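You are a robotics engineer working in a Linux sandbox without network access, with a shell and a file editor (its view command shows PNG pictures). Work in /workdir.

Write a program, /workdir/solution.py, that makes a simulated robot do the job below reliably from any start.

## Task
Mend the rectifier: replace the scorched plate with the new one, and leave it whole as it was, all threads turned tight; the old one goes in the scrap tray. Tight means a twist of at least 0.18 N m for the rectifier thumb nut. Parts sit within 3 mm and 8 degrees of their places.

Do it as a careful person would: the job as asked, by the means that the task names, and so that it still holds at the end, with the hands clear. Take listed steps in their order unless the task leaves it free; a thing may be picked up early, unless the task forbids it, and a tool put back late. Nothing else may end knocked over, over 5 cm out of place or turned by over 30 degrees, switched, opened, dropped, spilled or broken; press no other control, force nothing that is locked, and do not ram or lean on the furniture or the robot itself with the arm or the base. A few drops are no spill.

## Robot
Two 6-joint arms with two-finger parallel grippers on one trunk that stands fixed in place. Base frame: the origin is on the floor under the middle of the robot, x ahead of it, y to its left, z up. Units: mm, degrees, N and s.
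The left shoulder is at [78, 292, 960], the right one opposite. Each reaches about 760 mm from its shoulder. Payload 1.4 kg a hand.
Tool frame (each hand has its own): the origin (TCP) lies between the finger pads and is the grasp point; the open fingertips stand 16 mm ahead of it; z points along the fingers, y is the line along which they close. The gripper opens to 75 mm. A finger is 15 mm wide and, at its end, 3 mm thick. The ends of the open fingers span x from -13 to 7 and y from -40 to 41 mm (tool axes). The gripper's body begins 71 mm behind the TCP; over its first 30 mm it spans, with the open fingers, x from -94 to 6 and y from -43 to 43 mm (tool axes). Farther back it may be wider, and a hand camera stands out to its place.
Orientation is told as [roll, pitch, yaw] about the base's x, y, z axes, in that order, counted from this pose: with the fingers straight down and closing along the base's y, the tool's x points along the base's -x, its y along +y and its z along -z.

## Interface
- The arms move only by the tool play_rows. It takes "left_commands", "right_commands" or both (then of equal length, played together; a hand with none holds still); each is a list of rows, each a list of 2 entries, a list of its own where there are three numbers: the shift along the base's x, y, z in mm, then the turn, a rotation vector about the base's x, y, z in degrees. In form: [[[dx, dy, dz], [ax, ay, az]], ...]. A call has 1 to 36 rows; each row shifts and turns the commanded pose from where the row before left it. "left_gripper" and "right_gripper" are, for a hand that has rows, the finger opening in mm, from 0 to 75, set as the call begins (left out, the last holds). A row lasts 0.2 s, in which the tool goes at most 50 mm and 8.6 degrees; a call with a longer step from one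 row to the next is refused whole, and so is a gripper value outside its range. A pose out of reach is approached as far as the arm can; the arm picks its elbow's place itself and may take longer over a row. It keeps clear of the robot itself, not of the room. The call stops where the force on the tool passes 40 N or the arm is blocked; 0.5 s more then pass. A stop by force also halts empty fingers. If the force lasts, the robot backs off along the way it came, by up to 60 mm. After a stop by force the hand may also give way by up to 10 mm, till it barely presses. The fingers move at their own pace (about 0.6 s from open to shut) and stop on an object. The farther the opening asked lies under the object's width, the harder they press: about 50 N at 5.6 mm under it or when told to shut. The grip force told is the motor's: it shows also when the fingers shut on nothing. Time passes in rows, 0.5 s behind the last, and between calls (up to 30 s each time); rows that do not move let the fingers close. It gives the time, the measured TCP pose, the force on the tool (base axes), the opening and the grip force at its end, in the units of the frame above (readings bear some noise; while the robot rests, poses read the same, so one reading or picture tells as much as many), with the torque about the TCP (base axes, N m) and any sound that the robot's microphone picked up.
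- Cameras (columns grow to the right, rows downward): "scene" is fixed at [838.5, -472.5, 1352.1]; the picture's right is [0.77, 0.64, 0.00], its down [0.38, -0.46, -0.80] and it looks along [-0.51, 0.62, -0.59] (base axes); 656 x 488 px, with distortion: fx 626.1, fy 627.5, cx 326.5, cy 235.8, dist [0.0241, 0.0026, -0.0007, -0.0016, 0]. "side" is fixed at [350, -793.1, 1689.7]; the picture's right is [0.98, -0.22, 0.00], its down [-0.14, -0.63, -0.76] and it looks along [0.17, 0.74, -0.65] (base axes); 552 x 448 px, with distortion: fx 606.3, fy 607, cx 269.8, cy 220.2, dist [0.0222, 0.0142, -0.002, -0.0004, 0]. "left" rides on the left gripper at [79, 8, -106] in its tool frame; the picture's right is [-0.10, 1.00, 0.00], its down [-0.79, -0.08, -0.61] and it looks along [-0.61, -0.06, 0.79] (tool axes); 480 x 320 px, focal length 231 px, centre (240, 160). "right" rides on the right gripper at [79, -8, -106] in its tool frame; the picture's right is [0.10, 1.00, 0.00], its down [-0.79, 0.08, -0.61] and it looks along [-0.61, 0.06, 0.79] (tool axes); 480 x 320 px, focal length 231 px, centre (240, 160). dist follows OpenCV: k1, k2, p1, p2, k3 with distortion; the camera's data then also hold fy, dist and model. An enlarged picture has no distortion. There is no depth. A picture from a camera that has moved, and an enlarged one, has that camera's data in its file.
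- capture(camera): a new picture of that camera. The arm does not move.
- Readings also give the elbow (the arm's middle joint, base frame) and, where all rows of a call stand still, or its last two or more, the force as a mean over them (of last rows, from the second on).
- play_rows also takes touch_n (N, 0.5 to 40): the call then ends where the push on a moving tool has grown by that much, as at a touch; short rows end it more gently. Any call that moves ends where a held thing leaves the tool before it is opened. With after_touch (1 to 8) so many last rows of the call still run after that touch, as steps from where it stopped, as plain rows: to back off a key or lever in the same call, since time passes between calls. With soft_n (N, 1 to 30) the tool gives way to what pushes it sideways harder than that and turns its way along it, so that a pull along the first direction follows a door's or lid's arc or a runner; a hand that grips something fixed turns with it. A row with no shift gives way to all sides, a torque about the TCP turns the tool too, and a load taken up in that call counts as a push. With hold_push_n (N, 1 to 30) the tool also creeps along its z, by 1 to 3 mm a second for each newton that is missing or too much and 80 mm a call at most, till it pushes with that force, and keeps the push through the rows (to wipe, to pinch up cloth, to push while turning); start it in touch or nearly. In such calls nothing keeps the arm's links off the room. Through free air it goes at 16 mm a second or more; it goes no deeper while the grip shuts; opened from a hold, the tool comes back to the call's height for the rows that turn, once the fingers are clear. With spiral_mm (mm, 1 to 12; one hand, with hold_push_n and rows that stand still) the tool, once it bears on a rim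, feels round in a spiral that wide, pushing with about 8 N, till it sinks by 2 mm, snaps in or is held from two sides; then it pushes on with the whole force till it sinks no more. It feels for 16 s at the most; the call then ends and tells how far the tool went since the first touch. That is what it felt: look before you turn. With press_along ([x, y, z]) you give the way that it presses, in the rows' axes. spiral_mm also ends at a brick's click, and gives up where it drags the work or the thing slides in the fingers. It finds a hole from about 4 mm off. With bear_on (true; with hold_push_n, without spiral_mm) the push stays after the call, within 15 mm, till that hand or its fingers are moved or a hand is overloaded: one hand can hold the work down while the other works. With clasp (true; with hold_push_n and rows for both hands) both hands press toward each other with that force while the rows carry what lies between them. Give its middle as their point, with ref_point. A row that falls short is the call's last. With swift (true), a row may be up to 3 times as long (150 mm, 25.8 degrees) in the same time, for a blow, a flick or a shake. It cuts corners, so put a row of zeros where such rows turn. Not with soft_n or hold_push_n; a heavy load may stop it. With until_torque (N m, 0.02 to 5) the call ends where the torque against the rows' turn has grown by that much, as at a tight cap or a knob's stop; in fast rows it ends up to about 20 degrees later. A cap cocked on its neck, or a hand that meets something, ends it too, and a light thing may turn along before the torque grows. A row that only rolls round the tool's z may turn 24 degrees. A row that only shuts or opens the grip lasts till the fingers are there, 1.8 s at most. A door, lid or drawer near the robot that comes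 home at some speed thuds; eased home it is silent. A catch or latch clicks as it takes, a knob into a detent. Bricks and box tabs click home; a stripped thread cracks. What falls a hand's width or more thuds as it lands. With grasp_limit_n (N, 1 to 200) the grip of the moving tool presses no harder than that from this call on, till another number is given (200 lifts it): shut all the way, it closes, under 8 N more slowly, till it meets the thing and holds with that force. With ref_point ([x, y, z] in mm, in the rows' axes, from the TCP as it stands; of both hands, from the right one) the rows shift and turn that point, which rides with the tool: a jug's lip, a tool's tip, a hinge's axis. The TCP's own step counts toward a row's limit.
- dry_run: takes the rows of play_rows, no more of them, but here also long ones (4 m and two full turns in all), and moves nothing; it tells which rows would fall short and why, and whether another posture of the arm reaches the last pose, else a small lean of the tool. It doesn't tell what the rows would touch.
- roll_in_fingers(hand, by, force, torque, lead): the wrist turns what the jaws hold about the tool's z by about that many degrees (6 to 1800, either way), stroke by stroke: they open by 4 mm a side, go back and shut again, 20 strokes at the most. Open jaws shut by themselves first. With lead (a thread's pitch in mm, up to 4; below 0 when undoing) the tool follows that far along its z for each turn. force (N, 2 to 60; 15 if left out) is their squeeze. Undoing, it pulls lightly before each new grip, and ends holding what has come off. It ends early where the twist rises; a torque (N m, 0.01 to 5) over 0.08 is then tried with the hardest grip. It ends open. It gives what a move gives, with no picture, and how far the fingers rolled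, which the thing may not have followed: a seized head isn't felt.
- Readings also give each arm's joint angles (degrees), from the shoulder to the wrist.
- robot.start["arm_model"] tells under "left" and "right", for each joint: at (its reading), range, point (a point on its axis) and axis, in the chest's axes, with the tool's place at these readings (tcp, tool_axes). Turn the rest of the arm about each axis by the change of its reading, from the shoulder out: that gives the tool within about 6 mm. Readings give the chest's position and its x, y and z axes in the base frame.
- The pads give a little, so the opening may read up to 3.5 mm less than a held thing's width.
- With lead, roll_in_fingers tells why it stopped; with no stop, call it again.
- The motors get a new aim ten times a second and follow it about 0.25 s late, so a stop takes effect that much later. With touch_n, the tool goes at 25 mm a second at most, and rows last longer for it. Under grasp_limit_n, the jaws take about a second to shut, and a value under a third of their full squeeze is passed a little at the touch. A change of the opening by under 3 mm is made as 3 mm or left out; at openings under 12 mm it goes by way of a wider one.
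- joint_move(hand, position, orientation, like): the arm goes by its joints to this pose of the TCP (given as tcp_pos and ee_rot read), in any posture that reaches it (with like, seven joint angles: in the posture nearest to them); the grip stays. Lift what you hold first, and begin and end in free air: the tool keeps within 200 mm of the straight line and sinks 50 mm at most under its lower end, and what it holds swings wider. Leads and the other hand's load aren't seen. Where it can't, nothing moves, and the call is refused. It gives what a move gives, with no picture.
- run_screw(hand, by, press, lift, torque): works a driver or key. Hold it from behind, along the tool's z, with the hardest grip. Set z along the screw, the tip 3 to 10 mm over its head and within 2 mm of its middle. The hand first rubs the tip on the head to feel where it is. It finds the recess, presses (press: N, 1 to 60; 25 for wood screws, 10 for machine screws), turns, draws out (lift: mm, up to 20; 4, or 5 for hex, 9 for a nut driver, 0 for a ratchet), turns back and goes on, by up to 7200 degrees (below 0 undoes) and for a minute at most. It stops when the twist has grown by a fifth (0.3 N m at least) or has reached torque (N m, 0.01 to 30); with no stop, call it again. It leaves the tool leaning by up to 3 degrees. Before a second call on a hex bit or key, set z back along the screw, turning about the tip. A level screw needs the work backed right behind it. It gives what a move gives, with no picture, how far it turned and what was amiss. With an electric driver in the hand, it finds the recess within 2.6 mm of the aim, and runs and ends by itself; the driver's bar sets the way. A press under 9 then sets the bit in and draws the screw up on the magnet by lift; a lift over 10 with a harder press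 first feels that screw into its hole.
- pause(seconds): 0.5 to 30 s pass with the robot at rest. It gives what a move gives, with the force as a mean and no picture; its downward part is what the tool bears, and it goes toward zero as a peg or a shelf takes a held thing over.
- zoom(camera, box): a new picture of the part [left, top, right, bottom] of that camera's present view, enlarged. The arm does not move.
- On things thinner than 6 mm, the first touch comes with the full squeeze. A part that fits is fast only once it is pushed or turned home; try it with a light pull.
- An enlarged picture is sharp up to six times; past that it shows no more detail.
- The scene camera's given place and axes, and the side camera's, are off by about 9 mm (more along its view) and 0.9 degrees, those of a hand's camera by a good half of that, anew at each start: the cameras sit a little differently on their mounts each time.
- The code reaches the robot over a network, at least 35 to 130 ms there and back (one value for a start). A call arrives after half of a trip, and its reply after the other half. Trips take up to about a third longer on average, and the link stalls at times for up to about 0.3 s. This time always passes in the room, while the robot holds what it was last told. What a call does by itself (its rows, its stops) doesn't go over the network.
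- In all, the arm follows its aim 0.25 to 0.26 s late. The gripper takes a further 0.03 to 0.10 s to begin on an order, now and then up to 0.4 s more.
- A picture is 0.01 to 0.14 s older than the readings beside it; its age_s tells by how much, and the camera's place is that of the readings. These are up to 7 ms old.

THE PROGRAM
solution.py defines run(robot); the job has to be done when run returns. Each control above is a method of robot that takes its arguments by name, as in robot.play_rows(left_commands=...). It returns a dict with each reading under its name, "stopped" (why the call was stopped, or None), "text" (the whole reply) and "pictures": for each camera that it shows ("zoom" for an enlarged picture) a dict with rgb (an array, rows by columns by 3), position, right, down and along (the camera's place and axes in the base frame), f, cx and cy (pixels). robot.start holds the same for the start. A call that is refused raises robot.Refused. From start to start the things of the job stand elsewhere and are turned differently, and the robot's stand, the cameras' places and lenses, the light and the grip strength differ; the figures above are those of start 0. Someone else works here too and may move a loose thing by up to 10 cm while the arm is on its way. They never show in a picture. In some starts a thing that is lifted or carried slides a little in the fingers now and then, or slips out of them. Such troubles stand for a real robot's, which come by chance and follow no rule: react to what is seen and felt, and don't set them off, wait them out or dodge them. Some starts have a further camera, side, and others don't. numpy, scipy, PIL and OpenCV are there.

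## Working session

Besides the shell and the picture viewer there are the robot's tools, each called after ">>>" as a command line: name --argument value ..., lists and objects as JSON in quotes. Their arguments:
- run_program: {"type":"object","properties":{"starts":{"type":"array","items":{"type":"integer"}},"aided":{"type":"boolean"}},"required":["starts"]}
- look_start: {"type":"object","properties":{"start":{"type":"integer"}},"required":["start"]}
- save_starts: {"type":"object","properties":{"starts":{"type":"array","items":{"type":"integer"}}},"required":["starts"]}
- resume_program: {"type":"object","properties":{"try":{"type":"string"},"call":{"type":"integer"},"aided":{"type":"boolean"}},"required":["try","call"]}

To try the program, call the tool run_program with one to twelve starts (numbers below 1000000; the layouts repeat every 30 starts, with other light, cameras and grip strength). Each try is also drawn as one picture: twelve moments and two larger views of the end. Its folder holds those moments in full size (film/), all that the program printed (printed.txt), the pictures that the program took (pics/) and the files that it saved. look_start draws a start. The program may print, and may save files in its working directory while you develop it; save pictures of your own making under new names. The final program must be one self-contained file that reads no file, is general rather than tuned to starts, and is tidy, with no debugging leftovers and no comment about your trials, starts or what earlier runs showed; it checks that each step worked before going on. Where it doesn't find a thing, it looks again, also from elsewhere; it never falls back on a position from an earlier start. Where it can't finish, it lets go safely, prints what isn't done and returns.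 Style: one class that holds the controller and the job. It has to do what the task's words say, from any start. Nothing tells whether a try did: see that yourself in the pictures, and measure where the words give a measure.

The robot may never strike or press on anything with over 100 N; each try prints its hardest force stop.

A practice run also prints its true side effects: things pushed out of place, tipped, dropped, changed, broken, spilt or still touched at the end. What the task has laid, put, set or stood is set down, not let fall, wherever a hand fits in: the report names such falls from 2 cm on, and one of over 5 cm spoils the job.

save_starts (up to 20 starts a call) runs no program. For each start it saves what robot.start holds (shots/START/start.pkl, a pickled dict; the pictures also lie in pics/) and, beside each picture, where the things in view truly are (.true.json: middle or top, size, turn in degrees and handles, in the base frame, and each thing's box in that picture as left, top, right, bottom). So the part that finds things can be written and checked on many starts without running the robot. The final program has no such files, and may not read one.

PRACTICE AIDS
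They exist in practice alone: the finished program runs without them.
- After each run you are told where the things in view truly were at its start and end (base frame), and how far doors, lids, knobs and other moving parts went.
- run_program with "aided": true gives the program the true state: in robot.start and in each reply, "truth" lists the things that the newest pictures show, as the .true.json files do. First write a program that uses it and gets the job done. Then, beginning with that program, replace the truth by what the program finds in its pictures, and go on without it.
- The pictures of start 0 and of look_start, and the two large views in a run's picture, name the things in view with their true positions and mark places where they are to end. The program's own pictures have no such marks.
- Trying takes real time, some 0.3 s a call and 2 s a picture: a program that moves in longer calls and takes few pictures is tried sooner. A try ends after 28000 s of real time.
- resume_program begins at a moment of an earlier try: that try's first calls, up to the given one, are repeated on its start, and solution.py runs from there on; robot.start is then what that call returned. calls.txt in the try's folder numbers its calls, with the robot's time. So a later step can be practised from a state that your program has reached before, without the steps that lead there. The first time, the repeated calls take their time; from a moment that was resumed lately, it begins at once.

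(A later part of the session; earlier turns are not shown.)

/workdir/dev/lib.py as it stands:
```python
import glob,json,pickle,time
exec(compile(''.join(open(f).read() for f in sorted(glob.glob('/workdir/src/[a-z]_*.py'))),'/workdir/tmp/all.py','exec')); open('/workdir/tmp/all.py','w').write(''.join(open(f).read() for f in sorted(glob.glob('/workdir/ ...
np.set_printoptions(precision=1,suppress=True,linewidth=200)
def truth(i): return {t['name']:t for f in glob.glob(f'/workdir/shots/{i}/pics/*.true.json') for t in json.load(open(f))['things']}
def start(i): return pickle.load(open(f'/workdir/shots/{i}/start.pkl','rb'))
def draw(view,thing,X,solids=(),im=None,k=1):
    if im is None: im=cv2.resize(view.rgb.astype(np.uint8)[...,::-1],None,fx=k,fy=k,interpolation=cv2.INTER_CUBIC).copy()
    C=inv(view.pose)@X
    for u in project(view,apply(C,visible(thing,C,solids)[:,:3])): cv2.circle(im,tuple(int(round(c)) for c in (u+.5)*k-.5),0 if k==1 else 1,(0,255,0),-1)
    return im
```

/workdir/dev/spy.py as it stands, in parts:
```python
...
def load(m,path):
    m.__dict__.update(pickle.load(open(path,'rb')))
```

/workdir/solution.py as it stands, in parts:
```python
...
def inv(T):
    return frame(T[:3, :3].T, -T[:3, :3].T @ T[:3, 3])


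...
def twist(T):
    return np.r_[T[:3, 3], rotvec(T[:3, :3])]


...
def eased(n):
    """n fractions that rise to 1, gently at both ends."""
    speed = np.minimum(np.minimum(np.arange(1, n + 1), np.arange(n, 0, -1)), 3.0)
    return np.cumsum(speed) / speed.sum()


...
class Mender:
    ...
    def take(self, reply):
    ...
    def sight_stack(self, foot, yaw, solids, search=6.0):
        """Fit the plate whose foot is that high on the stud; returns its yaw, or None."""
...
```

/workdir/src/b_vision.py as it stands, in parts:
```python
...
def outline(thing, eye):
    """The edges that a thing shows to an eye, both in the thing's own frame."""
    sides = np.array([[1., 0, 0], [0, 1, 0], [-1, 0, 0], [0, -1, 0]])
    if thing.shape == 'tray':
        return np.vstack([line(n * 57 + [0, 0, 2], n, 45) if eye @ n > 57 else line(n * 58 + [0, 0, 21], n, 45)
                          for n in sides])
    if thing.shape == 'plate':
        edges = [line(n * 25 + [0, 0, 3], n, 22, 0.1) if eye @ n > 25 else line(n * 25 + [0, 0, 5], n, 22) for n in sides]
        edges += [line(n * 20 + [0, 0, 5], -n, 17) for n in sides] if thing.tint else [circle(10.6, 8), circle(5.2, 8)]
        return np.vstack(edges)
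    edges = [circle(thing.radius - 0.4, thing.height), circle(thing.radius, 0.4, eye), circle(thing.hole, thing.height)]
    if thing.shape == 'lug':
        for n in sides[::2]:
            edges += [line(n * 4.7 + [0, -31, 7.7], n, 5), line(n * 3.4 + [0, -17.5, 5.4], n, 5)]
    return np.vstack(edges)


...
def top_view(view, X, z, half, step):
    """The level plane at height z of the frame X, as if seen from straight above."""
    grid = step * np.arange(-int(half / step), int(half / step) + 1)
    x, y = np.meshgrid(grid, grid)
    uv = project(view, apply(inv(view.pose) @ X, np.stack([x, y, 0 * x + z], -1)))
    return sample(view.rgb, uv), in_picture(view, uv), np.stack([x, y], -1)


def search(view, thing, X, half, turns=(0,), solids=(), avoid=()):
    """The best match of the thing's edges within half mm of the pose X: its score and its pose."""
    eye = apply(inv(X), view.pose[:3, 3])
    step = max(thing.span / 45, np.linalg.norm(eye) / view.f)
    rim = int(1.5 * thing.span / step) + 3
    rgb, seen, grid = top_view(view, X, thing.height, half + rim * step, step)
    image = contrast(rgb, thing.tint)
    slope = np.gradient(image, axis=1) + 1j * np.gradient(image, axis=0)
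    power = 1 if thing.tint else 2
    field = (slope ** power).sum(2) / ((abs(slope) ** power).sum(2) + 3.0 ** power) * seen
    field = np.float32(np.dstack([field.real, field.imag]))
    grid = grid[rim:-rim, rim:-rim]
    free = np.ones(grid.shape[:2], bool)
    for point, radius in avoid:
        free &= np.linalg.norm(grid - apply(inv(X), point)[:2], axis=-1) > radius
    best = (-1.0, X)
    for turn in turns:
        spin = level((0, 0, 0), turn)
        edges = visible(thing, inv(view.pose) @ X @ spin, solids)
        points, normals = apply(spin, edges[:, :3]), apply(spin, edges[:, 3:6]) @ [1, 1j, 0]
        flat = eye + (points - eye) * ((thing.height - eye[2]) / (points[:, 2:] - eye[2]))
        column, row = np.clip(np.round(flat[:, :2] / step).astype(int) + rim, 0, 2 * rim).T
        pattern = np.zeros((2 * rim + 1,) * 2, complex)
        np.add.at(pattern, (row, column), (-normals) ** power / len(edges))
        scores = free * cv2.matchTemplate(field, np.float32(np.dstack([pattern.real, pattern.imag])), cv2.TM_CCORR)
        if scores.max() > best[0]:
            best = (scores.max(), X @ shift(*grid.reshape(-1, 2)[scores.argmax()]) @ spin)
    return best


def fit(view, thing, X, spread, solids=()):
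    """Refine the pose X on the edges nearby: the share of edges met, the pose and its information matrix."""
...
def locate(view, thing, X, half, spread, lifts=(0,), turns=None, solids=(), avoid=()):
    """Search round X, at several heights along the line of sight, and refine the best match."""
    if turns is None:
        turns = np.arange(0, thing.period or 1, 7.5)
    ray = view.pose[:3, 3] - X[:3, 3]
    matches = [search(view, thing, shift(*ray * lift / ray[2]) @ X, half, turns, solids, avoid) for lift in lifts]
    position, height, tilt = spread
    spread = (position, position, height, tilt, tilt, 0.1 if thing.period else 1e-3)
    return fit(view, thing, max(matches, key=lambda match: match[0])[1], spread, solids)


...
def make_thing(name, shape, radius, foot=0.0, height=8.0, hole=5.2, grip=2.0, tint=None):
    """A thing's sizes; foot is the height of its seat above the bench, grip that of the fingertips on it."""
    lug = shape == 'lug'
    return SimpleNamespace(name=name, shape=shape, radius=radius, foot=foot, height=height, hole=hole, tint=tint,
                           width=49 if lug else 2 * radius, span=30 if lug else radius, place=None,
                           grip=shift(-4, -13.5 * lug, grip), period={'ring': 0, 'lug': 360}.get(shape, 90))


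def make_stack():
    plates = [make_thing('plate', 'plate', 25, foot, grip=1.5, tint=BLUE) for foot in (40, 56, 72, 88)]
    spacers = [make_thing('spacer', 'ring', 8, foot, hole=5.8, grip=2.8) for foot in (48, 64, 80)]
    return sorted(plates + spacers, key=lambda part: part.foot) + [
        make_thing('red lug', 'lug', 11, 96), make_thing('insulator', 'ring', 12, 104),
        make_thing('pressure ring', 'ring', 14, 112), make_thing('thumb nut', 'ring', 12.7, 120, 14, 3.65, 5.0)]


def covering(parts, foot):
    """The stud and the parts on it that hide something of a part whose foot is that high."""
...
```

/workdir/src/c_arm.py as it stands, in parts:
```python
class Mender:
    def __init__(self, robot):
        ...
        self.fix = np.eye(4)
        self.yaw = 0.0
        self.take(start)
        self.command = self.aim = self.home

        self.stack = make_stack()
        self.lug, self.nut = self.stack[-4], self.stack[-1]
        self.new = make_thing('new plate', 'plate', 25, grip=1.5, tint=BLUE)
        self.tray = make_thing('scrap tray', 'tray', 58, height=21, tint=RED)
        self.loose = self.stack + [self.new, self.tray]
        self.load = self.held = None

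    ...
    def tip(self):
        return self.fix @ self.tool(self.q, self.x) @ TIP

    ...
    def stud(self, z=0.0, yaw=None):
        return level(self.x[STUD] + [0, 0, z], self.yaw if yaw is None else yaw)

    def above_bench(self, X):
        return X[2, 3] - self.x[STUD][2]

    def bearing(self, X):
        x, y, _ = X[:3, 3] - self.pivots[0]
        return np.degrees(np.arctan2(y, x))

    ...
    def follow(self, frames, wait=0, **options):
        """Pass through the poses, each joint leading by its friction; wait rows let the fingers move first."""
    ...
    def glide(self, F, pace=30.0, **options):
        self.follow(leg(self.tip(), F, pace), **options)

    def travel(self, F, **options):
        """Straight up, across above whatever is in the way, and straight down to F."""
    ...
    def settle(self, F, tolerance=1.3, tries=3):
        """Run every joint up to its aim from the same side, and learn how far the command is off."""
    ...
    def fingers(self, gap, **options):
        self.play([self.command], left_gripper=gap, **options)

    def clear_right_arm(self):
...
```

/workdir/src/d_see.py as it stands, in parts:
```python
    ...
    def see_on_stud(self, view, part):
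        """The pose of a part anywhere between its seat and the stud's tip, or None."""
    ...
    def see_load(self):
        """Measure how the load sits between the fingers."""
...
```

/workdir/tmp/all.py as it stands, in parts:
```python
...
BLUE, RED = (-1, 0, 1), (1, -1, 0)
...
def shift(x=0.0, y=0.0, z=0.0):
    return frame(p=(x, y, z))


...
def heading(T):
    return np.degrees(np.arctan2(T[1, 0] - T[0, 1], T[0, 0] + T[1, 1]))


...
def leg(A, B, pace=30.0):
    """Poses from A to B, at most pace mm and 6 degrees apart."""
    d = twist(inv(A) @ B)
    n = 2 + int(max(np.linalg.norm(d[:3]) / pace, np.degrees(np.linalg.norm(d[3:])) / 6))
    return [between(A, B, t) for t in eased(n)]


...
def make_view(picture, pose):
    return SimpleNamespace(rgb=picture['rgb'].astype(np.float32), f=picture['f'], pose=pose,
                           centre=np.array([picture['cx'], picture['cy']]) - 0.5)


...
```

View /workdir/tmp/a.png

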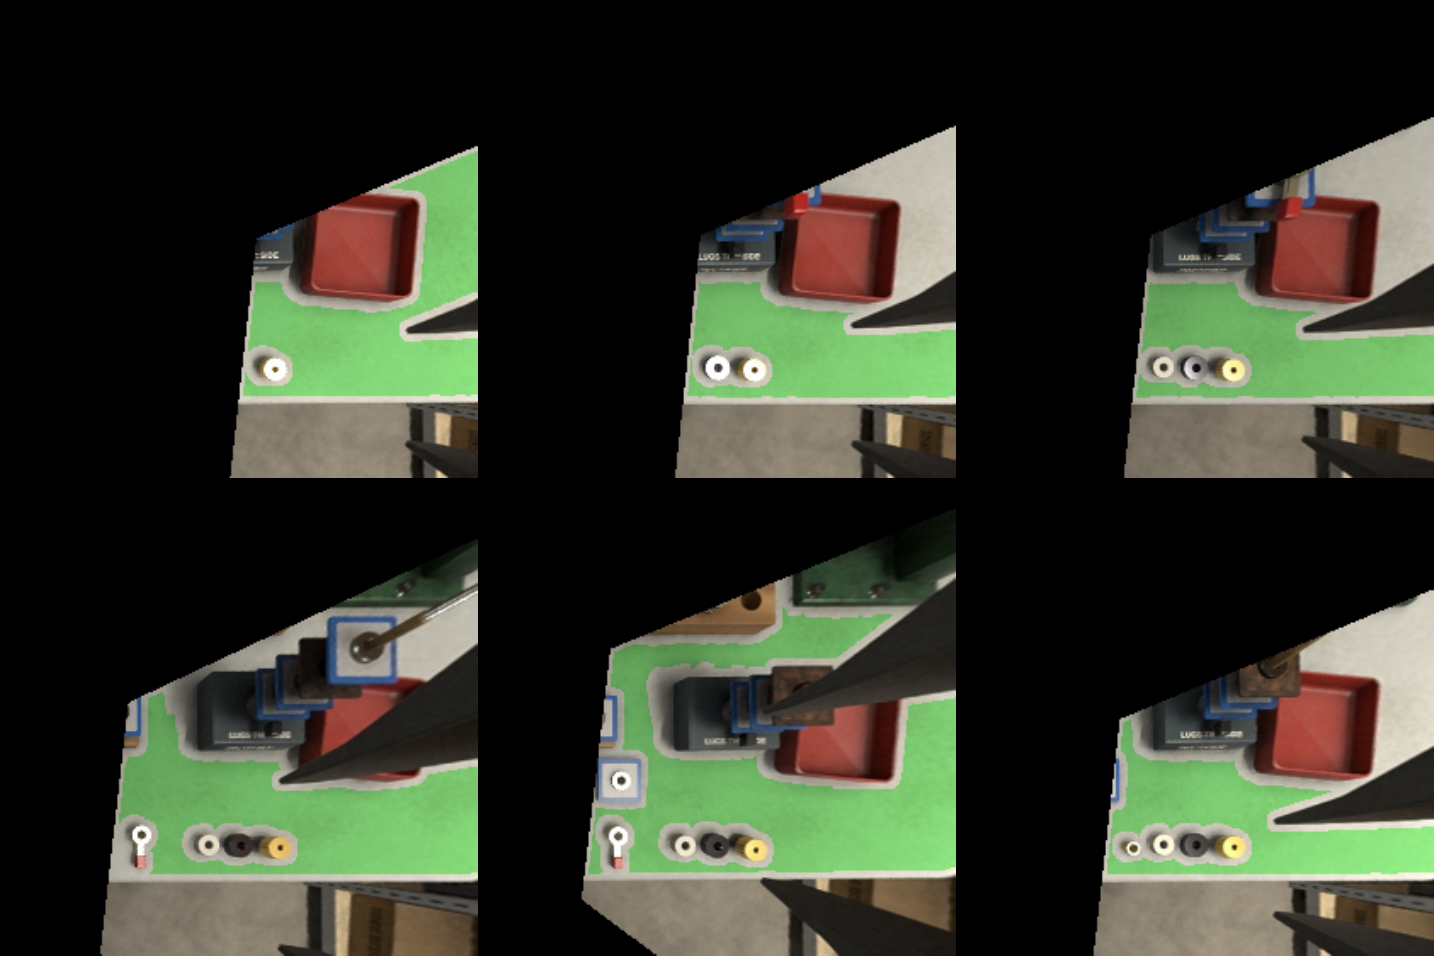

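```bash
cd /workdir && python3 - <<'E'
s=open('src/b_vision.py').read()
s=s.replace('''    return fit(view, thing, max(matches, key=lambda match: match[0])[1], spread, solids)''','''    share, X, H = fit(view, thing, max(matches, key=lambda match: match[0])[1], spread, solids)
    return (share + search(view, thing, X, 0, solids=solids)[0]) / 2, X, H''')
s=s.replace('''"""Search round X, at several heights along the line of sight, and refine the best match."""''','''"""Search round X, also along the line of sight, and refine the best match: its quality, pose and information."""''')
s=s.replace("top_view(view, X, thing.height, half + rim * step, step)","top_view(view, X, thing.height, half + (rim + 1.5) * step, step)")
open('src/b_vision.py','w').write(s)
E
cat > tmp/t.py <<'E'
import sys; sys.path.insert(0,'/workdir/dev')
from lib import *
L=pickle.load(open('runs/019_start3/log.pkl','rb'))
S=make_stack(); P={'nut':S[10],'ring':S[9],'insulator':S[8],'lug':S[7],'plate':S[6],'spacer':S[5],'scorched':make_thing('old','plate',25,72)}
S[4]=P['scorched']; places={}; ims=[]; tray=make_thing('tray','tray',58,height=21,tint=RED)
for l in L:
    w=l['tag'].split(); v=make_view(l['pic'],l['eye']); p=P[w[1]]
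    if w[0] in('far','table'):
        places[w[1]]=l['X']; out=''
        for n,q in P.items():
            s,X,H=locate(v,q,l['X'],20,(20,4,.02),(-4,4) if w[0]=='far' else (0,)); out+=' %s %.2f(%3.0f)%s'%(n[:3],s,(X-l['X'])[2,3],'*' if q is p else ' ')
        if w[0]=='far':
            out+='\n      nothing:    '
            for n,q in P.items():
                s,X,H=locate(v,q,l['X']@shift(70,50),100,(20,4,.02),(-4,4),avoid=[(Y[:3,3],14) for Y in places.values()]+[(l['stud'][:3,3],25)]); out+=' %s %.2f(%3.0f) '%(n[:3],s,(X-l['X'])[2,3])
            s,X,H=locate(v,tray,l['stud']@shift(100,0),100,(20,4,.02),(-4,4)); out+=' tray %.2f %s %.0f'%(s,X[:3,3],heading(X)); ims.append(draw(v,tray,X))
        print('%-16s'%l['tag'],out)
cv2.imwrite('tmp/a.png',np.vstack([np.hstack(ims[:3]),np.hstack(ims[3:])]))
E
python3 tmp/t.py
```

```text
table nut         nut 0.65(  3)* rin 0.49(  1)  ins 0.26( -1)  lug 0.29(  1)  pla 0.10(  0)  spa 0.21( -1)  sco 0.25(  3) 
far nut           nut 0.74(  6)* rin 0.77( -8)  ins 0.51(  2)  lug 0.34(  6)  pla 0.04(  4)  spa 0.36(  4)  sco 0.19(  4) 
      nothing:     nut 0.32( -4)  rin 0.31( -4)  ins 0.34( -4)  lug 0.40(  2)  pla 0.10( -4)  spa 0.44( -5)  sco 0.35( -5)  tray 0.65 [566.6 100.1 725.6] 39
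table ring        nut 0.63(  7)  rin 0.82(  2)* ins 0.33(  4)  lug 0.30( -5)  pla 0.07( -0)  spa 0.29( -0)  sco 0.19(  3) 
far ring          nut 0.91( 16)  rin 0.96(  3)* ins 0.55(  7)  lug 0.38(  3)  pla 0.08(  4)  spa 0.37( -5)  sco 0.24( -7) 
      nothing:     nut 0.31(  4)  rin 0.31(  4)  ins 0.32(  2)  lug 0.39( -5)  pla 0.23( -4)  spa 0.51( -4)  sco 0.47( -5)  tray 0.77 [565.8  97.5 726.1] 38
table insulator   nut 0.56( -7)  rin 0.74(-14)  ins 0.80(  1)* lug 0.42(  3)  pla 0.07( -0)  spa 0.20( -3)  sco 0.32( 10) 
far insulator     nut 0.84( -9)  rin 0.54( -6)  ins 0.84(  3)* lug 0.54(  5)  pla 0.06(  4)  spa 0.42( -4)  sco 0.32(  8) 
      nothing:     nut 0.36(  1)  rin 0.34(  3)  ins 0.35(  3)  lug 0.36( -5)  pla 0.15( -4)  spa 0.53( -4)  sco 0.39( -2)  tray 0.65 [570.   94.3 724.1] 39
table lug         nut 0.52(-16)  rin 0.33(  1)  ins 0.69( -7)  lug 0.86( -0)* pla 0.10( -2)  spa 0.29(  1)  sco 0.38( -0) 
far lug           nut 0.53( -7)  rin 0.45( -5)  ins 0.85(-12)  lug 0.90(  4)* pla 0.09(  5)  spa 0.44( -4)  sco 0.41( -1) 
      nothing:     nut 0.66(  7)  rin 0.37(  4)  ins 0.50(  5)  lug 0.43( -5)  pla 0.33( -1)  spa 0.62(  3)  sco 0.41(  2)  tray 0.26 [548.8 173.2 743.2] -45
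table plate       nut 0.37( -4)  rin 0.38(  0)  ins 0.52( -9)  lug 0.49( -0)  pla 0.94( -0)* spa 0.30(  1)  sco 0.90( -0) 
far plate         nut 0.49( -6)  rin 0.38( -6)  ins 0.84(-13)  lug 0.62( -2)  pla 0.92( -1)* spa 0.42(  5)  sco 0.49( -7) 
      nothing:     nut 0.33( -5)  rin 0.35(  3)  ins 0.33( -4)  lug 0.52( -4)  pla 0.37(  4)  spa 0.56( -4)  sco 0.44(  5)  tray 0.47 [559.2  99.1 730.9] 39
table spacer      nut 0.28( -4)  rin 0.31(  1)  ins 0.34(  2)  lug 0.32( -3)  pla 0.12( -1)  spa 0.69(  0)* sco 0.21( -3) 
far spacer        nut 0.34( -5)  rin 0.37( -5)  ins 0.49( -6)  lug 0.47( -5)  pla 0.08( -5)  spa 0.58( -6)* sco 0.25( -6) 
      nothing:     nut 0.38(  6)  rin 0.48(  3)  ins 0.52(  5)  lug 0.45( -4)  pla 0.27( -4)  spa 0.58( -4)  sco 0.46(  2)  tray 0.75 [570.8  96.3 724.3] -52
```

```bash
cd /workdir && sed -i 's/line(n \* 57 + \[0, 0, 2\], n, 45) if eye @ n > 57 else line(n \* 58 + \[0, 0, 21\], n, 45)/line(n * 54.5 + [0, 0, 1], n, 44) if eye @ n > 55 else line(n * 55 + [0, 0, 21], n, 44)/' src/b_vision.py && sed -i "s/'tray', 58/'tray', 55/" src/c_arm.py tmp/t.py && python3 tmp/t.py | grep -o 'tray.*'; python3 -c "
import sys; sys.path.insert(0,'dev')
from lib import *
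print(truth(3)['scrap'])"
cat > dev/spy2.py <<'E'

import pickle
np.set_printoptions(precision=1, suppress=True, linewidth=200)
class Spy:
    def __init__(s,robot): s.r=robot; s.start=robot.start; s.log=[]; s.n=0; s.truth=robot.start.get('truth'); s.Refused=robot.Refused; s.m=None; s.tag=''
    def __getattr__(s,name):
        def call(**k):
            r=getattr(s.r,name)(**k); s.n+=1
            if r.get('truth'): s.truth=r['truth']
            return r
        return call
    def true(s,name): 
        t=[t for t in s.truth or [] if t['name']==name]
        return (t[0].get('centre'),t[0].get('yaw'),t[0].get('tilt')) if t else None
def say(m,tag,F=None):
    r=m.reply; e=twist(inv(F)@m.tip()) if F is not None else np.zeros(6)
    print(' ',tag,e[:3],np.degrees(e[3:]),'gap',m.gap,r['left_gripper_force'],'F',r['left_contact_force'],'T',r['left_wrist_torque'][2],r['stopped'],[l for l in r['text'].split('\n') if 'sound' in l or 'hear' in l])
def revive(robot,path,i):
    spy=Spy(robot); now=robot.start; spy.start=pickle.load(open(f'/workdir/shots/{i}/start.pkl','rb')); m=Mender(spy)
    d=pickle.load(open(path,'rb')); m.__dict__.update({k:v for k,v in d.items() if k in m.__dict__}); m.old=d; return m,spy
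E
cat > dev/x6.py <<'E'
def run(robot):
    m,spy=revive(robot,'/workdir/runs/012_start3/nutoff.pkl',3)
    try: job(m,spy)
    finally: print('\n'*900)
def job(m,spy):
    m.clear_right_arm(); nut=m.nut; m.stack.pop(); m.load=nut; m.held=shift(4,0,-6); radial=m.bearing(m.stud()); hi,lo=radial+50,radial-45
    m.travel(m.stud(148,hi)@inv(m.held)); m.sight_stack(); m.see_load(); print('held',twist(m.held)[:3],np.degrees(twist(m.held)[3:]))
    at=lambda z,a: m.stud(z,a)@inv(m.held)
    m.settle(at(141,hi),.9); say(m,'settled',at(141,hi))
    m.glide(at(130,hi),pace=2.5); say(m,'130',at(130,hi))
    m.glide(at(122,hi),pace=2.5); say(m,'122',at(122,hi))
    def look():
        view,y=m.sight_stack(); X=m.see_on_stud(view,nut); print('   look',m.reply['clock'],X is not None and round(m.above_bench(X),1),round(y,1),[spy.true(n) for n in('rectifier thumb nut','red lug','pressure ring')])
    m.stack.append(nut); z=m.above_bench(m.tip()@m.held); look()
    def arc(a,b,z0,z1,step,**k):
        m.follow([at(z0+(z1-z0)*t,a+(b-a)*t) for t in eased(int(abs(b-a)/step)+2)],**k)
    for k in range(45):
        fast=k<16
        arc(hi,lo,z-2,z-2.3,15 if fast else 5,wait=3,left_gripper=0,until_torque=.15,**({'swift':True} if fast else {})); say(m,f'{k} turned',at(z,lo)); z=max(120,z-.26)
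        if m.reply['stopped']:
            print(m.reply['text']); look()
            if k>15: break
        m.follow(leg(m.tip(),at(z,lo))[-1:]+[at(z,lo+(hi-lo)*t) for t in eased(8)],wait=3,left_gripper=44,swift=True)
        if k%4==0: look()
    q0=m.q.copy(); m.fingers(0); say(m,'still'); print(m.q-q0)
    a=heading(m.tip())
    for j in range(3):
        m.fingers(44); say(m,'opened'); m.glide(at(z,radial+20)); m.settle(at(z,radial+20)); say(m,'set',at(z,radial+20)); look(); m.fingers(0)
        for d in range(1,(4,7,10)[j]):
            m.glide(at(z,radial+20-2*d),pace=3); say(m,f'step {2*d}',at(z,radial+20-2*d)); 
        look()
    m.fingers(44); m.glide(at(160,radial)); look()
E
cat src/[a-d]_*.py dev/spy2.py dev/x6.py > solution.py; python3 -c "import solution"
```

```text
tray 0.66 [557.2 103.  734.9] 39
tray 0.77 [556.5 101.  734.7] 39
tray 0.66 [560.   98.6 732.5] 39
tray 0.33 [572.5  77.1 732.5] -40
tray 0.47 [556.   98.9 732.7] 39
tray 0.75 [559.9 101.4 732.8] 38
{'name': 'scrap', 'top': [555.0, 105.0, 744.0], 'size': [104.0, 104.0], 'yaw': -51.0}
```

>>> resume_program --try "012_start3" --call 115 --aided true

```text
start 3: the program ran to its end; ended at 425 s after 92 calls; force stops 0; side effects: none; picture: runs/020_start3/film.png
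truly, at the start (base frame, mm): black lug middle [468.0, 199.0, 776.0], turned -45.0 degrees; rectifier plate middle [477.0, 209.0, 784.0], turned -45.0 degrees; plate spacer middle [477.0, 209.0, 792.0], turned -45.0 degrees; rectifier plate middle [477.0, 209.0, 800.0], turned -45.0 degrees; plate spacer middle [477.0, 209.0, 808.0], turned -45.0 degrees; new plate middle [368.0, 311.0, 760.0], turned -45.0 degrees; plate spacer middle [477.0, 209.0, 824.0], turned -45.0 degrees; rectifier plate middle [477.0, 209.0, 832.0], turned -45.0 degrees; red lug middle [468.0, 199.0, 840.0], turned -45.0 degrees; stack insulator middle [477.0, 209.0, 848.0], turned -45.0 degrees; pressure ring middle [477.0, 209.0, 856.0], turned -45.0 degrees; rectifier thumb nut middle [477.0, 209.0, 867.0], turned -45.0 degrees; scorched plate middle [477.0, 209.0, 816.0], turned -45.0 degrees; scrap top [555.0, 105.0, 744.0], turned -51.0 degrees; plate rest middle [368.0, 311.0, 751.0], turned -45.0 degrees; vacuum tube middle [442.0, 421.0, 787.0], turned -45.0 degrees
truly, at the end (base frame, mm): black lug middle [468.0, 199.0, 776.0], turned -45.0 degrees; rectifier plate middle [477.0, 209.0, 784.0], turned -45.0 degrees; plate spacer middle [477.0, 209.0, 792.0], turned -45.0 degrees; rectifier plate middle [477.0, 209.0, 800.0], turned -45.0 degrees; plate spacer middle [477.0, 209.0, 808.0], turned -45.0 degrees; new plate middle [368.0, 311.0, 760.0], turned -45.0 degrees; plate spacer middle [477.0, 209.0, 824.0], turned -45.0 degrees; rectifier plate middle [477.0, 209.0, 832.0], turned -45.0 degrees; red lug middle [468.0, 199.0, 840.0], turned -45.0 degrees; stack insulator middle [477.0, 209.0, 848.0], turned -45.0 degrees; pressure ring middle [477.0, 209.0, 856.0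], turned -45.0 degrees; rectifier thumb nut middle [477.0, 209.0, 868.0], turned -92.0 degrees; scorched plate middle [477.0, 209.0, 816.0], turned -45.0 degrees; scrap top [555.0, 105.0, 744.0], turned -51.0 degrees; rectifier block middle [477.0, 209.0, 809.0], turned -45.0 degrees; vacuum tube middle [548.0, 315.0, 787.0], turned -45.0 degrees
step 12 [-0.  -1.2  0.8] [-0.1  0.   0.4] gap 24.3 52.2 F [-2.2, 1.4, 0.1] T 0.03 None []
   look 400.2 122.3 -44.7 [([477.0, 209.0, 868.0], -75.0, 0), ([468.0, 199.0, 840.0], -45.0, 0), ([477.0, 209.0, 856.0], -45.0, 0)]
  opened [0. 0. 0.] [0. 0. 0.] gap 44.5 0.1 F [-2.1, 0.9, -0.9] T 0.02 None []
  set [ 0.1 -0.1 -0.5] [ 0.1  0.2 -0.1] gap 44.5 0.0 F [-1.0, 0.3, 1.2] T -0.01 None []
   look 407.8 122.5 -44.6 [([477.0, 209.0, 868.0], -75.0, 0), ([468.0, 199.0, 840.0], -45.0, 0), ([477.0, 209.0, 856.0], -45.0, 0)]
  step 2 [ 0.2  0.3 -0.9] [0.3 0.  0. ] gap 24.5 52.0 F [1.3, -0.2, 1.0] T -0.05 None []
  step 4 [ 0.1  0.2 -1. ] [ 0.3 -0.2  0.1] gap 24.5 52.2 F [-0.5, 0.6, -0.4] T -0.02 None []
  step 6 [ 0.1  0.2 -0.8] [ 0.3 -0.1  0.4] gap 24.5 52.5 F [2.3, -0.2, -0.1] T 0.06 None []
  step 8 [ 0.2  0.5 -0.8] [ 0.2 -0.   0.4] gap 24.5 51.9 F [2.5, -1.1, 0.2] T 0.0 None []
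  step 10 [ 0.2  0.5 -0.9] [ 0.3 -0.   0.3] gap 24.5 51.9 F [1.1, -0.2, 0.9] T 0.01 None []
  step 12 [ 0.2  0.5 -1. ] [0.2 0.  0.2] gap 24.5 52.1 F [0.8, -0.1, 0.1] T 0.01 None []
  step 14 [ 0.1  0.5 -0.9] [0.2 0.1 0.4] gap 24.5 51.7 F [0.0, -0.5, 0.2] T 0.02 None []
  step 16 [ 0.3  0.7 -0.9] [0.2 0.1 0.2] gap 24.5 51.9 F [1.3, 0.3, 1.1] T -0.03 None []
  step 18 [ 0.2  0.7 -1.2] [0.2 0.1 0.2] gap 24.5 52.1 F [-1.5, -0.9, 0.1] T -0.01 None []
   look 422.0 122.3 -44.5 [([477.0, 209.0, 868.0], -92.0, 0), ([468.0, 199.0, 840.0], -45.0, 0), ([477.0, 209.0, 856.0], -45.0, 0)]
   look 425.1 122.6 -44.4 [([477.0, 209.0, 868.0], -92.0, 0), ([468.0, 199.0, 840.0], -45.0, 0), ([477.0, 209.0, 856.0], -45.0, 0)]
```

```bash
cd /workdir && grep -v '^$' runs/020_start3/printed.txt | cut -c1-200 | head -70
```

```text
held [ 2.6  0.1 -5.4] [ 0.3  0.6 -0. ]
  settled [ 1.2 -1.   1.8] [-0.1  0.   0.2] gap 24.6 52.6 F [0.0, -0.6, 0.0] T 0.0 None []
  130 [-0.5  0.8  0.6] [-0.  -0.   0.1] gap 24.6 52.0 F [0.6, 0.0, -0.6] T 0.01 None []
  122 [-0.6  1.3  4.6] [ 0.  -0.1  0.1] gap 24.6 52.6 F [0.7, 0.0, 3.5] T -0.05 None []
   look 235.4 127.0 -44.7 [([477.0, 209.0, 873.0], 13.0, 0), ([468.0, 199.0, 839.0], -45.0, 0), ([477.0, 209.0, 855.0], -45.0, 0)]
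  0 turned [-0.7  0.1  0.2] [-0.   0.2  0.5] gap 24.6 52.1 F [0.0, -0.4, 1.5] T 0.09 None []
   look 243.6 126.9 -44.7 [([477.0, 209.0, 872.0], -82.0, 0), ([468.0, 199.0, 839.0], -45.0, 0), ([477.0, 209.0, 855.0], -45.0, 0)]
  1 turned [0.2 0.5 0.5] [-0.3 -0.1  0.4] gap 24.8 52.5 F [-2.0, -1.0, -0.2] T 0.05 None []
  2 turned [0.8 0.4 1.3] [-0.1  0.1  0.3] gap 24.8 51.9 F [-1.5, -0.7, -0.3] T 0.04 None []
  3 turned [0.6 0.3 0.3] [-0.1  0.1  0.6] gap 24.6 51.8 F [-0.2, -1.4, -0.7] T 0.05 None []
  4 turned [-0.4  0.4  0.1] [-0.2  0.3  0.5] gap 24.3 51.7 F [-2.0, -0.5, 0.4] T 0.06 None []
   look 274.5 125.7 -44.5 [([477.0, 209.0, 871.0], -99.0, 0), ([468.0, 199.0, 839.0], -45.0, 0), ([477.0, 209.0, 855.0], -45.0, 0)]
  5 turned [-0.1 -0.1 -0.5] [-0.5  0.2 -0. ] gap 24.2 52.2 F [-1.6, -0.7, 0.4] T 0.02 None []
  6 turned [ 1.2 -0.2  0.6] [-0.3  0.2  0.2] gap 24.3 51.2 F [-3.1, -0.5, -0.1] T 0.03 None []
  7 turned [ 1.3 -0.   0.3] [-0.1  0.3  0.2] gap 24.6 52.2 F [-1.9, -0.3, 0.3] T 0.08 None []
  8 turned [0.8 0.2 0.4] [-0.3  0.3  0.3] gap 24.8 52.3 F [-2.3, -0.9, -0.7] T 0.05 None []
   look 306.6 125.0 -44.8 [([477.0, 209.0, 870.0], -115.0, 0), ([468.0, 199.0, 839.0], -45.0, 0), ([477.0, 209.0, 855.0], -45.0, 0)]
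  9 turned [0.8 0.7 1.2] [0.1 0.3 0.2] gap 24.8 52.4 F [-1.0, 0.0, 0.1] T 0.06 None []
  10 turned [0.1 1.2 0.1] [-0.   0.5  0.4] gap 24.6 52.5 F [-2.0, -0.9, 0.3] T 0.07 None []
  11 turned [0.2 0.8 0.3] [0.1 0.5 0.5] gap 24.3 52.2 F [-0.1, 0.2, 2.1] T 0.03 None []
  12 turned [-0.6  0.7  0. ] [-0.1  0.9  0.4] gap 24.2 51.9 F [-2.0, -0.4, 0.0] T 0.05 None []
   look 337.7 123.3 -44.7 [([477.0, 209.0, 869.0], -132.0, 0), ([468.0, 199.0, 839.0], -45.0, 0), ([477.0, 209.0, 855.0], -45.0, 0)]
  13 turned [ 0.3  0.6 -0.4] [0.2 0.7 0.1] gap 24.2 52.2 F [-2.2, -0.3, -0.1] T 0.07 None []
  14 turned [1.6 0.2 0.4] [0.1 0.7 0.3] gap 24.5 52.3 F [-1.5, -1.1, -1.2] T 0.02 None []
  15 turned [1.2 0.2 1.1] [0.1 0.8 0.3] gap 24.6 52.1 F [-1.3, -0.8, 0.4] T 0.03 None []
  16 turned [ 2.  -2.   0.5] [ 1.7 -0.7 89.6] gap 24.8 52.0 F [-0.2, -0.6, 0.6] T -0.06 stopped in row 7 (left hand): the torque grew by the amount asked; the commanded pose is now the measured one []
clock: 363.4
left_tcp_pos: [477.4, 206.9, 884.5]
left_ee_rot: [-0.4, -21.7, 33.5]
left_contact_force: [-0.2, -0.6, 0.6]
left_wrist_torque: [0.28, 0.36, -0.06]
left_finger_gap: 24.8
left_gripper_force: 52.0
left_joint angles: [14.5, 29.3, 0.0, 89.1, 46.4, 105.6, 45.8]
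left_elbow: [204.0, 262.9, 1190.2]
right_tcp_pos: [303.4, -591.8, 985.7]
right_ee_rot: [-0.7, 0.0, -105.1]
right_contact_force: [0.4, -0.2, -0.5]
right_wrist_torque: [0.0, -0.01, -0.02]
right_finger_gap: 75.0
right_gripper_force: 0.1
right_joint angles: [-55.1, 32.2, 0.0, 61.9, 86.5, 90.4, 50.1]
right_elbow: [152.1, -432.1, 1183.1]
left joints allow a turn about the tool's z of: [170.0, -70.0]
chest position: [0.0, 0.0, 959.9]
chest axes: [[1.0, 0.0, 0.0], [0.0, 1.0, 0.0001], [0.0, -0.0001, 1.0]]
stopped in row 7 (left hand): the torque grew by the amount asked; the commanded pose is now the measured one
   look 363.4 122.5 -44.6 [([477.0, 209.0, 868.0], -57.0, 0), ([468.0, 199.0, 840.0], -45.0, 0), ([477.0, 209.0, 856.0], -45.0, 0)]
  still [0. 0. 0.] [0. 0. 0.] gap 24.8 51.5 F [-1.2, 0.6, -0.6] T -0.07 None []
[ 0.  -0.   0.   0.1  0.2  0.9]
  opened [0. 0. 0.] [0. 0. 0.] gap 43.8 0.1 F [-0.5, -1.3, -0.1] T -0.05 None []
  set [ 0.3 -0.6 -0.9] [-0.   0.3  0.5] gap 43.8 0.2 F [0.4, -1.0, 0.1] T 0.03 None []
   look 372.9 122.5 -44.5 [([477.0, 209.0, 868.0], -56.0, 0), ([468.0, 199.0, 840.0], -45.0, 0), ([477.0, 209.0, 856.0], -45.0, 0)]
  step 2 [ 0.3 -0.2 -0.6] [0.2 0.2 0.1] gap 24.6 51.8 F [1.8, -0.1, 0.1] T 0.0 None []
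  step 4 [ 0.2 -0.4 -0.8] [0.2 0.1 0.4] gap 24.6 51.7 F [0.4, -0.2, 0.1] T 0.05 None []
  step 6 [ 0.3  0.3 -0.6] [0.2 0.  0.5] gap 24.6 51.2 F [0.8, 0.0, 0.1] T 0.04 None []
   look 379.7 122.4 -44.5 [([477.0, 209.0, 868.0], -63.0, 0), ([468.0, 199.0, 840.0], -45.0, 0), ([477.0, 209.0, 856.0], -45.0, 0)]
  opened [0. 0. 0.] [0. 0. 0.] gap 43.7 0.1 F [0.3, -0.4, -0.2] T 0.04 None []
  set [0.  0.8 0.4] [-0.1 -0.1  0. ] gap 43.7 0.1 F [-1.6, 0.3, -0.8] T -0.01 None []
   look 389.7 122.5 -44.4 [([477.0, 209.0, 868.0], -63.0, 0), ([468.0, 199.0, 840.0], -45.0, 0), ([477.0, 209.0, 856.0], -45.0, 0)]
  step 2 [ 0.  -0.2  0.8] [-0.3 -0.   0.5] gap 24.3 51.9 F [-2.7, 0.4, 0.0] T 0.03 None []
  step 4 [0.1 0.  0.8] [-0.2  0.1  0.5] gap 24.3 52.1 F [-2.2, 0.4, 0.5] T 0.08 None []
  step 6 [-0.  -0.3  0.9] [-0.1  0.1  0.5] gap 24.3 51.7 F [-1.6, 1.3, 0.1] T 0.04 None []
  step 8 [ 0.2 -0.6  0.9] [-0.1  0.2  0.3] gap 24.3 52.0 F [1.5, -0.1, 0.8] T 0.03 None []
  step 10 [ 0.  -0.5  1. ] [-0.2 -0.   0.5] gap 24.3 51.8 F [-1.2, 0.1, -0.2] T 0.09 None []
  step 12 [-0.  -1.2  0.8] [-0.1  0.   0.4] gap 24.3 52.2 F [-2.2, 1.4, 0.1] T 0.03 None []
   look 400.2 122.3 -44.7 [([477.0, 209.0, 868.0], -75.0, 0), ([468.0, 199.0, 840.0], -45.0, 0), ([477.0, 209.0, 856.0], -45.0, 0)]
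  opened [0. 0. 0.] [0. 0. 0.] gap 44.5 0.1 F [-2.1, 0.9, -0.9] T 0.02 None []
  set [ 0.1 -0.1 -0.5] [ 0.1  0.2 -0.1] gap 44.5 0.0 F [-1.0, 0.3, 1.2] T -0.01 None []
   look 407.8 122.5 -44.6 [([477.0, 209.0, 868.0], -75.0, 0), ([468.0, 199.0, 840.0], -45.0, 0), ([477.0, 209.0, 856.0], -45.0, 0)]
```

```bash
cd /workdir && tail -2 runs/020_start3/calls.txt
cat > dev/x7.py <<'E'
def run(robot):
    m,spy=revive(robot,'/workdir/runs/012_start3/nutoff.pkl',3); m.take(robot.start); m.command=m.aim=m.q
    try: job(m,spy)
    finally: pickle.dump(spy.log,open('log.pkl','wb')); print('\n'*900)
def job(m,spy):
    nut=m.nut; m.held=shift(4,0,-6); radial=m.bearing(m.stud()); hi,lo=radial+50,radial-45
    at=lambda z,a: m.stud(z,a)@inv(m.held)
    def look():
        view,y=m.sight_stack(); X=m.see_on_stud(view,nut); spy.log.append(dict(view=view,stud=m.stud())); print('   look',m.reply['clock'],X is not None and round(m.above_bench(X),1),round(y,1),[spy.true(n) for n in('rectifier thumb nut','red lug','pressure ring')])
    m.settle(at(150,hi),.5); m.glide(at(120.5,hi),left_gripper=44); z=120.5
    for k in range(3):
        m.follow([at(z,hi+(lo-hi)*t) for t in eased(8)],wait=3,left_gripper=0,swift=True); say(m,f'{k} turned',at(z,lo))
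        m.follow([at(z,lo+(hi-lo)*t) for t in eased(8)],wait=3,left_gripper=44,swift=True)
    look(); m.fingers(0); z=120
    for d in range(1,32):
        m.glide(at(z,hi-3*d),pace=3); say(m,f'step {3*d}',at(z,hi-3*d))
        if d%3==0: look()
    m.fingers(44); m.glide(at(160,radial)); look()
E
cat src/[a-d]_*.py dev/spy2.py dev/x7.py > solution.py; python3 -c "import solution"
```

```text
206 425.1 s play_rows
207 425.2 s zoom
```

>>> resume_program --try "020_start3" --call 206 --aided true

```text
start 3: the program ran to its end; ended at 511 s after 56 calls; force stops 0; side effects: none; picture: runs/021_start3/film.png
truly, at the start (base frame, mm): black lug middle [468.0, 199.0, 776.0], turned -45.0 degrees; rectifier plate middle [477.0, 209.0, 784.0], turned -45.0 degrees; plate spacer middle [477.0, 209.0, 792.0], turned -45.0 degrees; rectifier plate middle [477.0, 209.0, 800.0], turned -45.0 degrees; plate spacer middle [477.0, 209.0, 808.0], turned -45.0 degrees; new plate middle [368.0, 311.0, 760.0], turned -45.0 degrees; plate spacer middle [477.0, 209.0, 824.0], turned -45.0 degrees; rectifier plate middle [477.0, 209.0, 832.0], turned -45.0 degrees; red lug middle [468.0, 199.0, 840.0], turned -45.0 degrees; stack insulator middle [477.0, 209.0, 848.0], turned -45.0 degrees; pressure ring middle [477.0, 209.0, 856.0], turned -45.0 degrees; rectifier thumb nut middle [477.0, 209.0, 867.0], turned -45.0 degrees; scorched plate middle [477.0, 209.0, 816.0], turned -45.0 degrees; scrap top [555.0, 105.0, 744.0], turned -51.0 degrees; plate rest middle [368.0, 311.0, 751.0], turned -45.0 degrees; vacuum tube middle [442.0, 421.0, 787.0], turned -45.0 degrees
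truly, at the end (base frame, mm): black lug middle [468.0, 199.0, 776.0], turned -45.0 degrees; rectifier plate middle [477.0, 209.0, 784.0], turned -45.0 degrees; plate spacer middle [477.0, 209.0, 792.0], turned -45.0 degrees; rectifier plate middle [477.0, 209.0, 800.0], turned -45.0 degrees; plate spacer middle [477.0, 209.0, 808.0], turned -45.0 degrees; new plate middle [368.0, 311.0, 760.0], turned -45.0 degrees; plate spacer middle [477.0, 209.0, 824.0], turned -45.0 degrees; rectifier plate middle [477.0, 209.0, 832.0], turned -45.0 degrees; red lug middle [468.0, 199.0, 840.0], turned -45.0 degrees; stack insulator middle [477.0, 209.0, 848.0], turned -45.0 degrees; pressure ring middle [477.0, 209.0, 856.0], turned -45.0 degrees; rectifier thumb nut middle [477.0, 209.0, 867.0], turned -105.0 degrees; scorched plate middle [477.0, 209.0, 816.0], turned -45.0 degrees; scrap top [555.0, 105.0, 744.0], turned -51.0 degrees; rectifier block middle [477.0, 209.0, 809.0], turned -45.0 degrees; vacuum tube middle [548.0, 315.0, 787.0], turned -45.0 degrees
 -1.0, -0.2] T -0.02 None []
   look 490.7 121.4 -44.4 [([477.0, 209.0, 867.0], -75.0, 0), ([468.0, 199.0, 840.0], -45.0, 0), ([477.0, 209.0, 856.0], -45.0, 0)]
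  step 66 [1.5 0.  0.4] [-0.  -0.3  0.1] gap 24.3 52.3 F [-0.7, -1.0, 0.1] T 0.04 None []
  step 69 [1.5 0.3 0.3] [ 0.1 -0.3  0. ] gap 24.3 51.8 F [1.0, -0.6, 0.2] T 0.04 None []
  step 72 [1.4 0.3 0.2] [ 0.  -0.4  0. ] gap 24.3 51.8 F [-1.9, -0.6, 0.3] T -0.01 None []
   look 495.6 119.9 -44.2 [([477.0, 209.0, 867.0], -84.0, 0), ([468.0, 199.0, 840.0], -45.0, 0), ([477.0, 209.0, 856.0], -45.0, 0)]
  step 75 [1.8 0.2 0.2] [ 0.1 -0.3 -0.1] gap 24.3 52.4 F [2.1, -1.7, 1.9] T 0.01 None []
  step 78 [1.8 0.2 0.2] [ 0.1 -0.5 -0. ] gap 24.3 52.2 F [-2.2, -0.9, -0.1] T 0.03 None []
  step 81 [ 1.9 -0.   0.3] [ 0.  -0.3 -0. ] gap 24.3 51.7 F [1.3, -1.2, 1.1] T 0.05 None []
   look 500.4 120.2 -44.2 [([477.0, 209.0, 867.0], -93.0, 0), ([468.0, 199.0, 840.0], -45.0, 0), ([477.0, 209.0, 856.0], -45.0, 0)]
  step 84 [1.3 0.1 0.2] [ 0.1 -0.4  0.1] gap 24.3 51.9 F [-0.9, -0.9, -0.2] T 0.04 None []
  step 87 [ 1.3 -0.   0.1] [ 0.1 -0.4 -0.2] gap 24.3 52.1 F [-2.8, -0.4, -0.8] T 0.02 None []
  step 90 [1.4 0.1 0.2] [ 0.  -0.3 -0.2] gap 24.3 51.8 F [2.1, -1.5, 1.0] T 0.0 None []
   look 505.4 120.1 -44.2 [([477.0, 209.0, 867.0], -102.0, 0), ([468.0, 199.0, 840.0], -45.0, 0), ([477.0, 209.0, 856.0], -45.0, 0)]
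  step 93 [ 1.6 -0.1  0.2] [ 0.1 -0.4 -0.3] gap 24.3 52.5 F [-2.3, -1.5, 0.0] T 0.04 None []
   look 511.3 119.8 -44.4 [([477.0, 209.0, 867.0], -105.0, 0), ([468.0, 199.0, 840.0], -45.0, 0), ([477.0, 209.0, 856.0], -45.0, 0)]
```

```bash
cd /workdir && tail -2 runs/021_start3/calls.txt; grep -v '^$' runs/021_start3/printed.txt | awk '/step|turned/{printf "%s ", $(NF-2)} END{print ""}'; python3 - <<'E'
s=open('dev/x7.py').read()
s=s[:s.index("    m.settle(at(150")]+'''    m.settle(at(150,hi),.5); m.glide(at(120,hi),left_gripper=44); z=120; n=0
    for k in range(7):
        m.fingers(0); out=[]
        for d in range(1,13):
            F=at(z,hi-8*d); m.glide(F,pace=3); e=np.degrees(twist(inv(F)@m.tip())[5]); out.append((m.reply['left_wrist_torque'][2],round(float(e),1)))
            if 'sound' in m.reply['text'] or 'crack' in m.reply['text']: print(m.reply['text'][-200:])
            n+=out[-1][0]>.3
            if n>7: break
        print(out); look(); m.fingers(44); look()
        if n>7: break
        m.follow([at(z,hi-96+96*t) for t in eased(8)],swift=True)
    m.glide(at(160,radial)); look()
'''
open('dev/x7.py','w').write(s)
E
cat src/[a-d]_*.py dev/spy2.py dev/x7.py > solution.py; python3 -c "import solution"
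cat > tmp/t.py <<'E'
import sys; sys.path.insert(0,'/workdir/dev')
from lib import *
L=pickle.load(open('runs/021_start3/log.pkl','rb')); S=make_stack(); ims=[]
for l in (L[0],L[5],L[-1]):
    v=l['view']; X=l['stud']@shift(z=120); ims.append(draw(v,S[-1],X,covering(S,120),k=2)[200:640,240:720])
cv2.imwrite('tmp/a.png',np.hstack(ims))
E
python3 tmp/t.py
```

```text
261 511.3 s play_rows
262 511.4 s zoom
0.06 0.06 0.05 0.02 -0.02 0.03 0.0 -0.02 0.01 0.0 0.04 0.02 0.01 -0.02 -0.02 -0.02 0.01 0.01 0.0 0.0 0.05 0.01 0.01 -0.02 0.04 0.04 -0.01 0.01 0.03 0.05 0.04 0.02 0.0 0.04 
```

>>> resume_program --try "021_start3" --call 261 --aided true

```text
start 3: the program ran to its end; ended at 614 s after 68 calls; force stops 0; side effects: none; picture: runs/022_start3/film.png
truly, at the start (base frame, mm): black lug middle [468.0, 199.0, 776.0], turned -45.0 degrees; rectifier plate middle [477.0, 209.0, 784.0], turned -45.0 degrees; plate spacer middle [477.0, 209.0, 792.0], turned -45.0 degrees; rectifier plate middle [477.0, 209.0, 800.0], turned -45.0 degrees; plate spacer middle [477.0, 209.0, 808.0], turned -45.0 degrees; new plate middle [368.0, 311.0, 760.0], turned -45.0 degrees; plate spacer middle [477.0, 209.0, 824.0], turned -45.0 degrees; rectifier plate middle [477.0, 209.0, 832.0], turned -45.0 degrees; red lug middle [468.0, 199.0, 840.0], turned -45.0 degrees; stack insulator middle [477.0, 209.0, 848.0], turned -45.0 degrees; pressure ring middle [477.0, 209.0, 856.0], turned -45.0 degrees; rectifier thumb nut middle [477.0, 209.0, 867.0], turned -45.0 degrees; scorched plate middle [477.0, 209.0, 816.0], turned -45.0 degrees; scrap top [555.0, 105.0, 744.0], turned -51.0 degrees; plate rest middle [368.0, 311.0, 751.0], turned -45.0 degrees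; vacuum tube middle [442.0, 421.0, 787.0], turned -45.0 degrees
truly, at the end (base frame, mm): black lug middle [462.0, 206.0, 776.0], turned -61.0 degrees; rectifier plate middle [474.0, 212.0, 784.0], turned -61.0 degrees; plate spacer middle [474.0, 212.0, 792.0], turned -61.0 degrees; rectifier plate middle [474.0, 212.0, 800.0], turned -61.0 degrees; plate spacer middle [474.0, 212.0, 808.0], turned -61.0 degrees; new plate middle [368.0, 311.0, 760.0], turned -45.0 degrees; plate spacer middle [474.0, 212.0, 824.0], turned -62.0 degrees; rectifier plate middle [474.0, 212.0, 832.0], turned -63.0 degrees; red lug middle [462.0, 206.0, 840.0], turned -63.0 degrees; stack insulator middle [474.0, 212.0, 848.0], turned -64.0 degrees; pressure ring middle [474.0, 212.0, 856.0], turned -64.0 degrees; rectifier thumb nut middle [474.0, 212.0, 866.0], turned -60.0 degrees; scorched plate middle [474.0, 212.0, 816.0], turned -61.0 degrees; scrap top [555.0, 105.0, 744.0], turned -51.0 degrees; rectifier block middle [474.0, 212.0, 809.0], turned -61.0 degrees; vacuum tube middle [548.0, 315.0, 787.0], turned -45.0 degrees
1, 0.4)]
   look 541.1 120.2 -44.5 [([477.0, 209.0, 867.0], 161.0, 0), ([468.0, 199.0, 840.0], -45.0, 0), ([477.0, 209.0, 856.0], -45.0, 0)]
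   look 543.0 120.3 -44.6 [([477.0, 209.0, 867.0], 161.0, 0), ([468.0, 199.0, 840.0], -45.0, 0), ([477.0, 209.0, 856.0], -45.0, 0)]
[(0.0, 0.5), (-0.01, 0.6), (0.07, 0.5), (0.0, 0.3), (0.02, 0.2), (0.05, 0.3), (0.04, 0.5), (0.0, 0.3), (0.03, 0.2), (0.03, 0.3), (0.01, -0.0), (0.06, 0.2)]
   look 566.6 119.9 -44.6 [([477.0, 209.0, 867.0], 66.0, 0), ([468.0, 199.0, 840.0], -45.0, 0), ([477.0, 209.0, 856.0], -45.0, 0)]
   look 568.5 120.1 -44.5 [([477.0, 209.0, 867.0], 66.0, 0), ([468.0, 199.0, 840.0], -45.0, 0), ([477.0, 209.0, 856.0], -45.0, 0)]
[(0.02, 0.6), (0.03, 0.6), (0.08, 0.6), (0.0, 0.7), (0.03, 0.4), (0.04, 0.6), (0.07, 0.8), (0.14, 0.9), (0.17, 0.9), (0.17, 1.7), (0.34, 2.0), (0.28, 2.1)]
   look 591.9 120.2 -48.4 [([477.0, 210.0, 867.0], -27.0, 0), ([467.0, 201.0, 840.0], -49.0, 0), ([477.0, 210.0, 856.0], -50.0, 0)]
   look 593.8 120.2 -48.2 [([477.0, 210.0, 867.0], -27.0, 0), ([467.0, 201.0, 840.0], -49.0, 0), ([477.0, 210.0, 856.0], -50.0, 0)]
[(0.31, 2.4), (0.44, 2.9), (0.44, 3.1), (0.46, 3.3), (0.45, 3.1), (0.31, 2.0), (0.42, 3.2)]
   look 609.4 119.8 -61.5 [([474.0, 212.0, 866.0], -59.0, 0), ([462.0, 206.0, 840.0], -63.0, 0), ([474.0, 212.0, 856.0], -64.0, 0)]
   look 611.2 120.5 -60.9 [([474.0, 212.0, 866.0], -60.0, 0), ([462.0, 206.0, 840.0], -63.0, 0), ([474.0, 212.0, 856.0], -64.0, 0)]
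   look 613.6 119.9 -60.9 [([474.0, 212.0, 866.0], -60.0, 0), ([462.0, 206.0, 840.0], -63.0, 0), ([474.0, 212.0, 856.0], -64.0, 0)]
```

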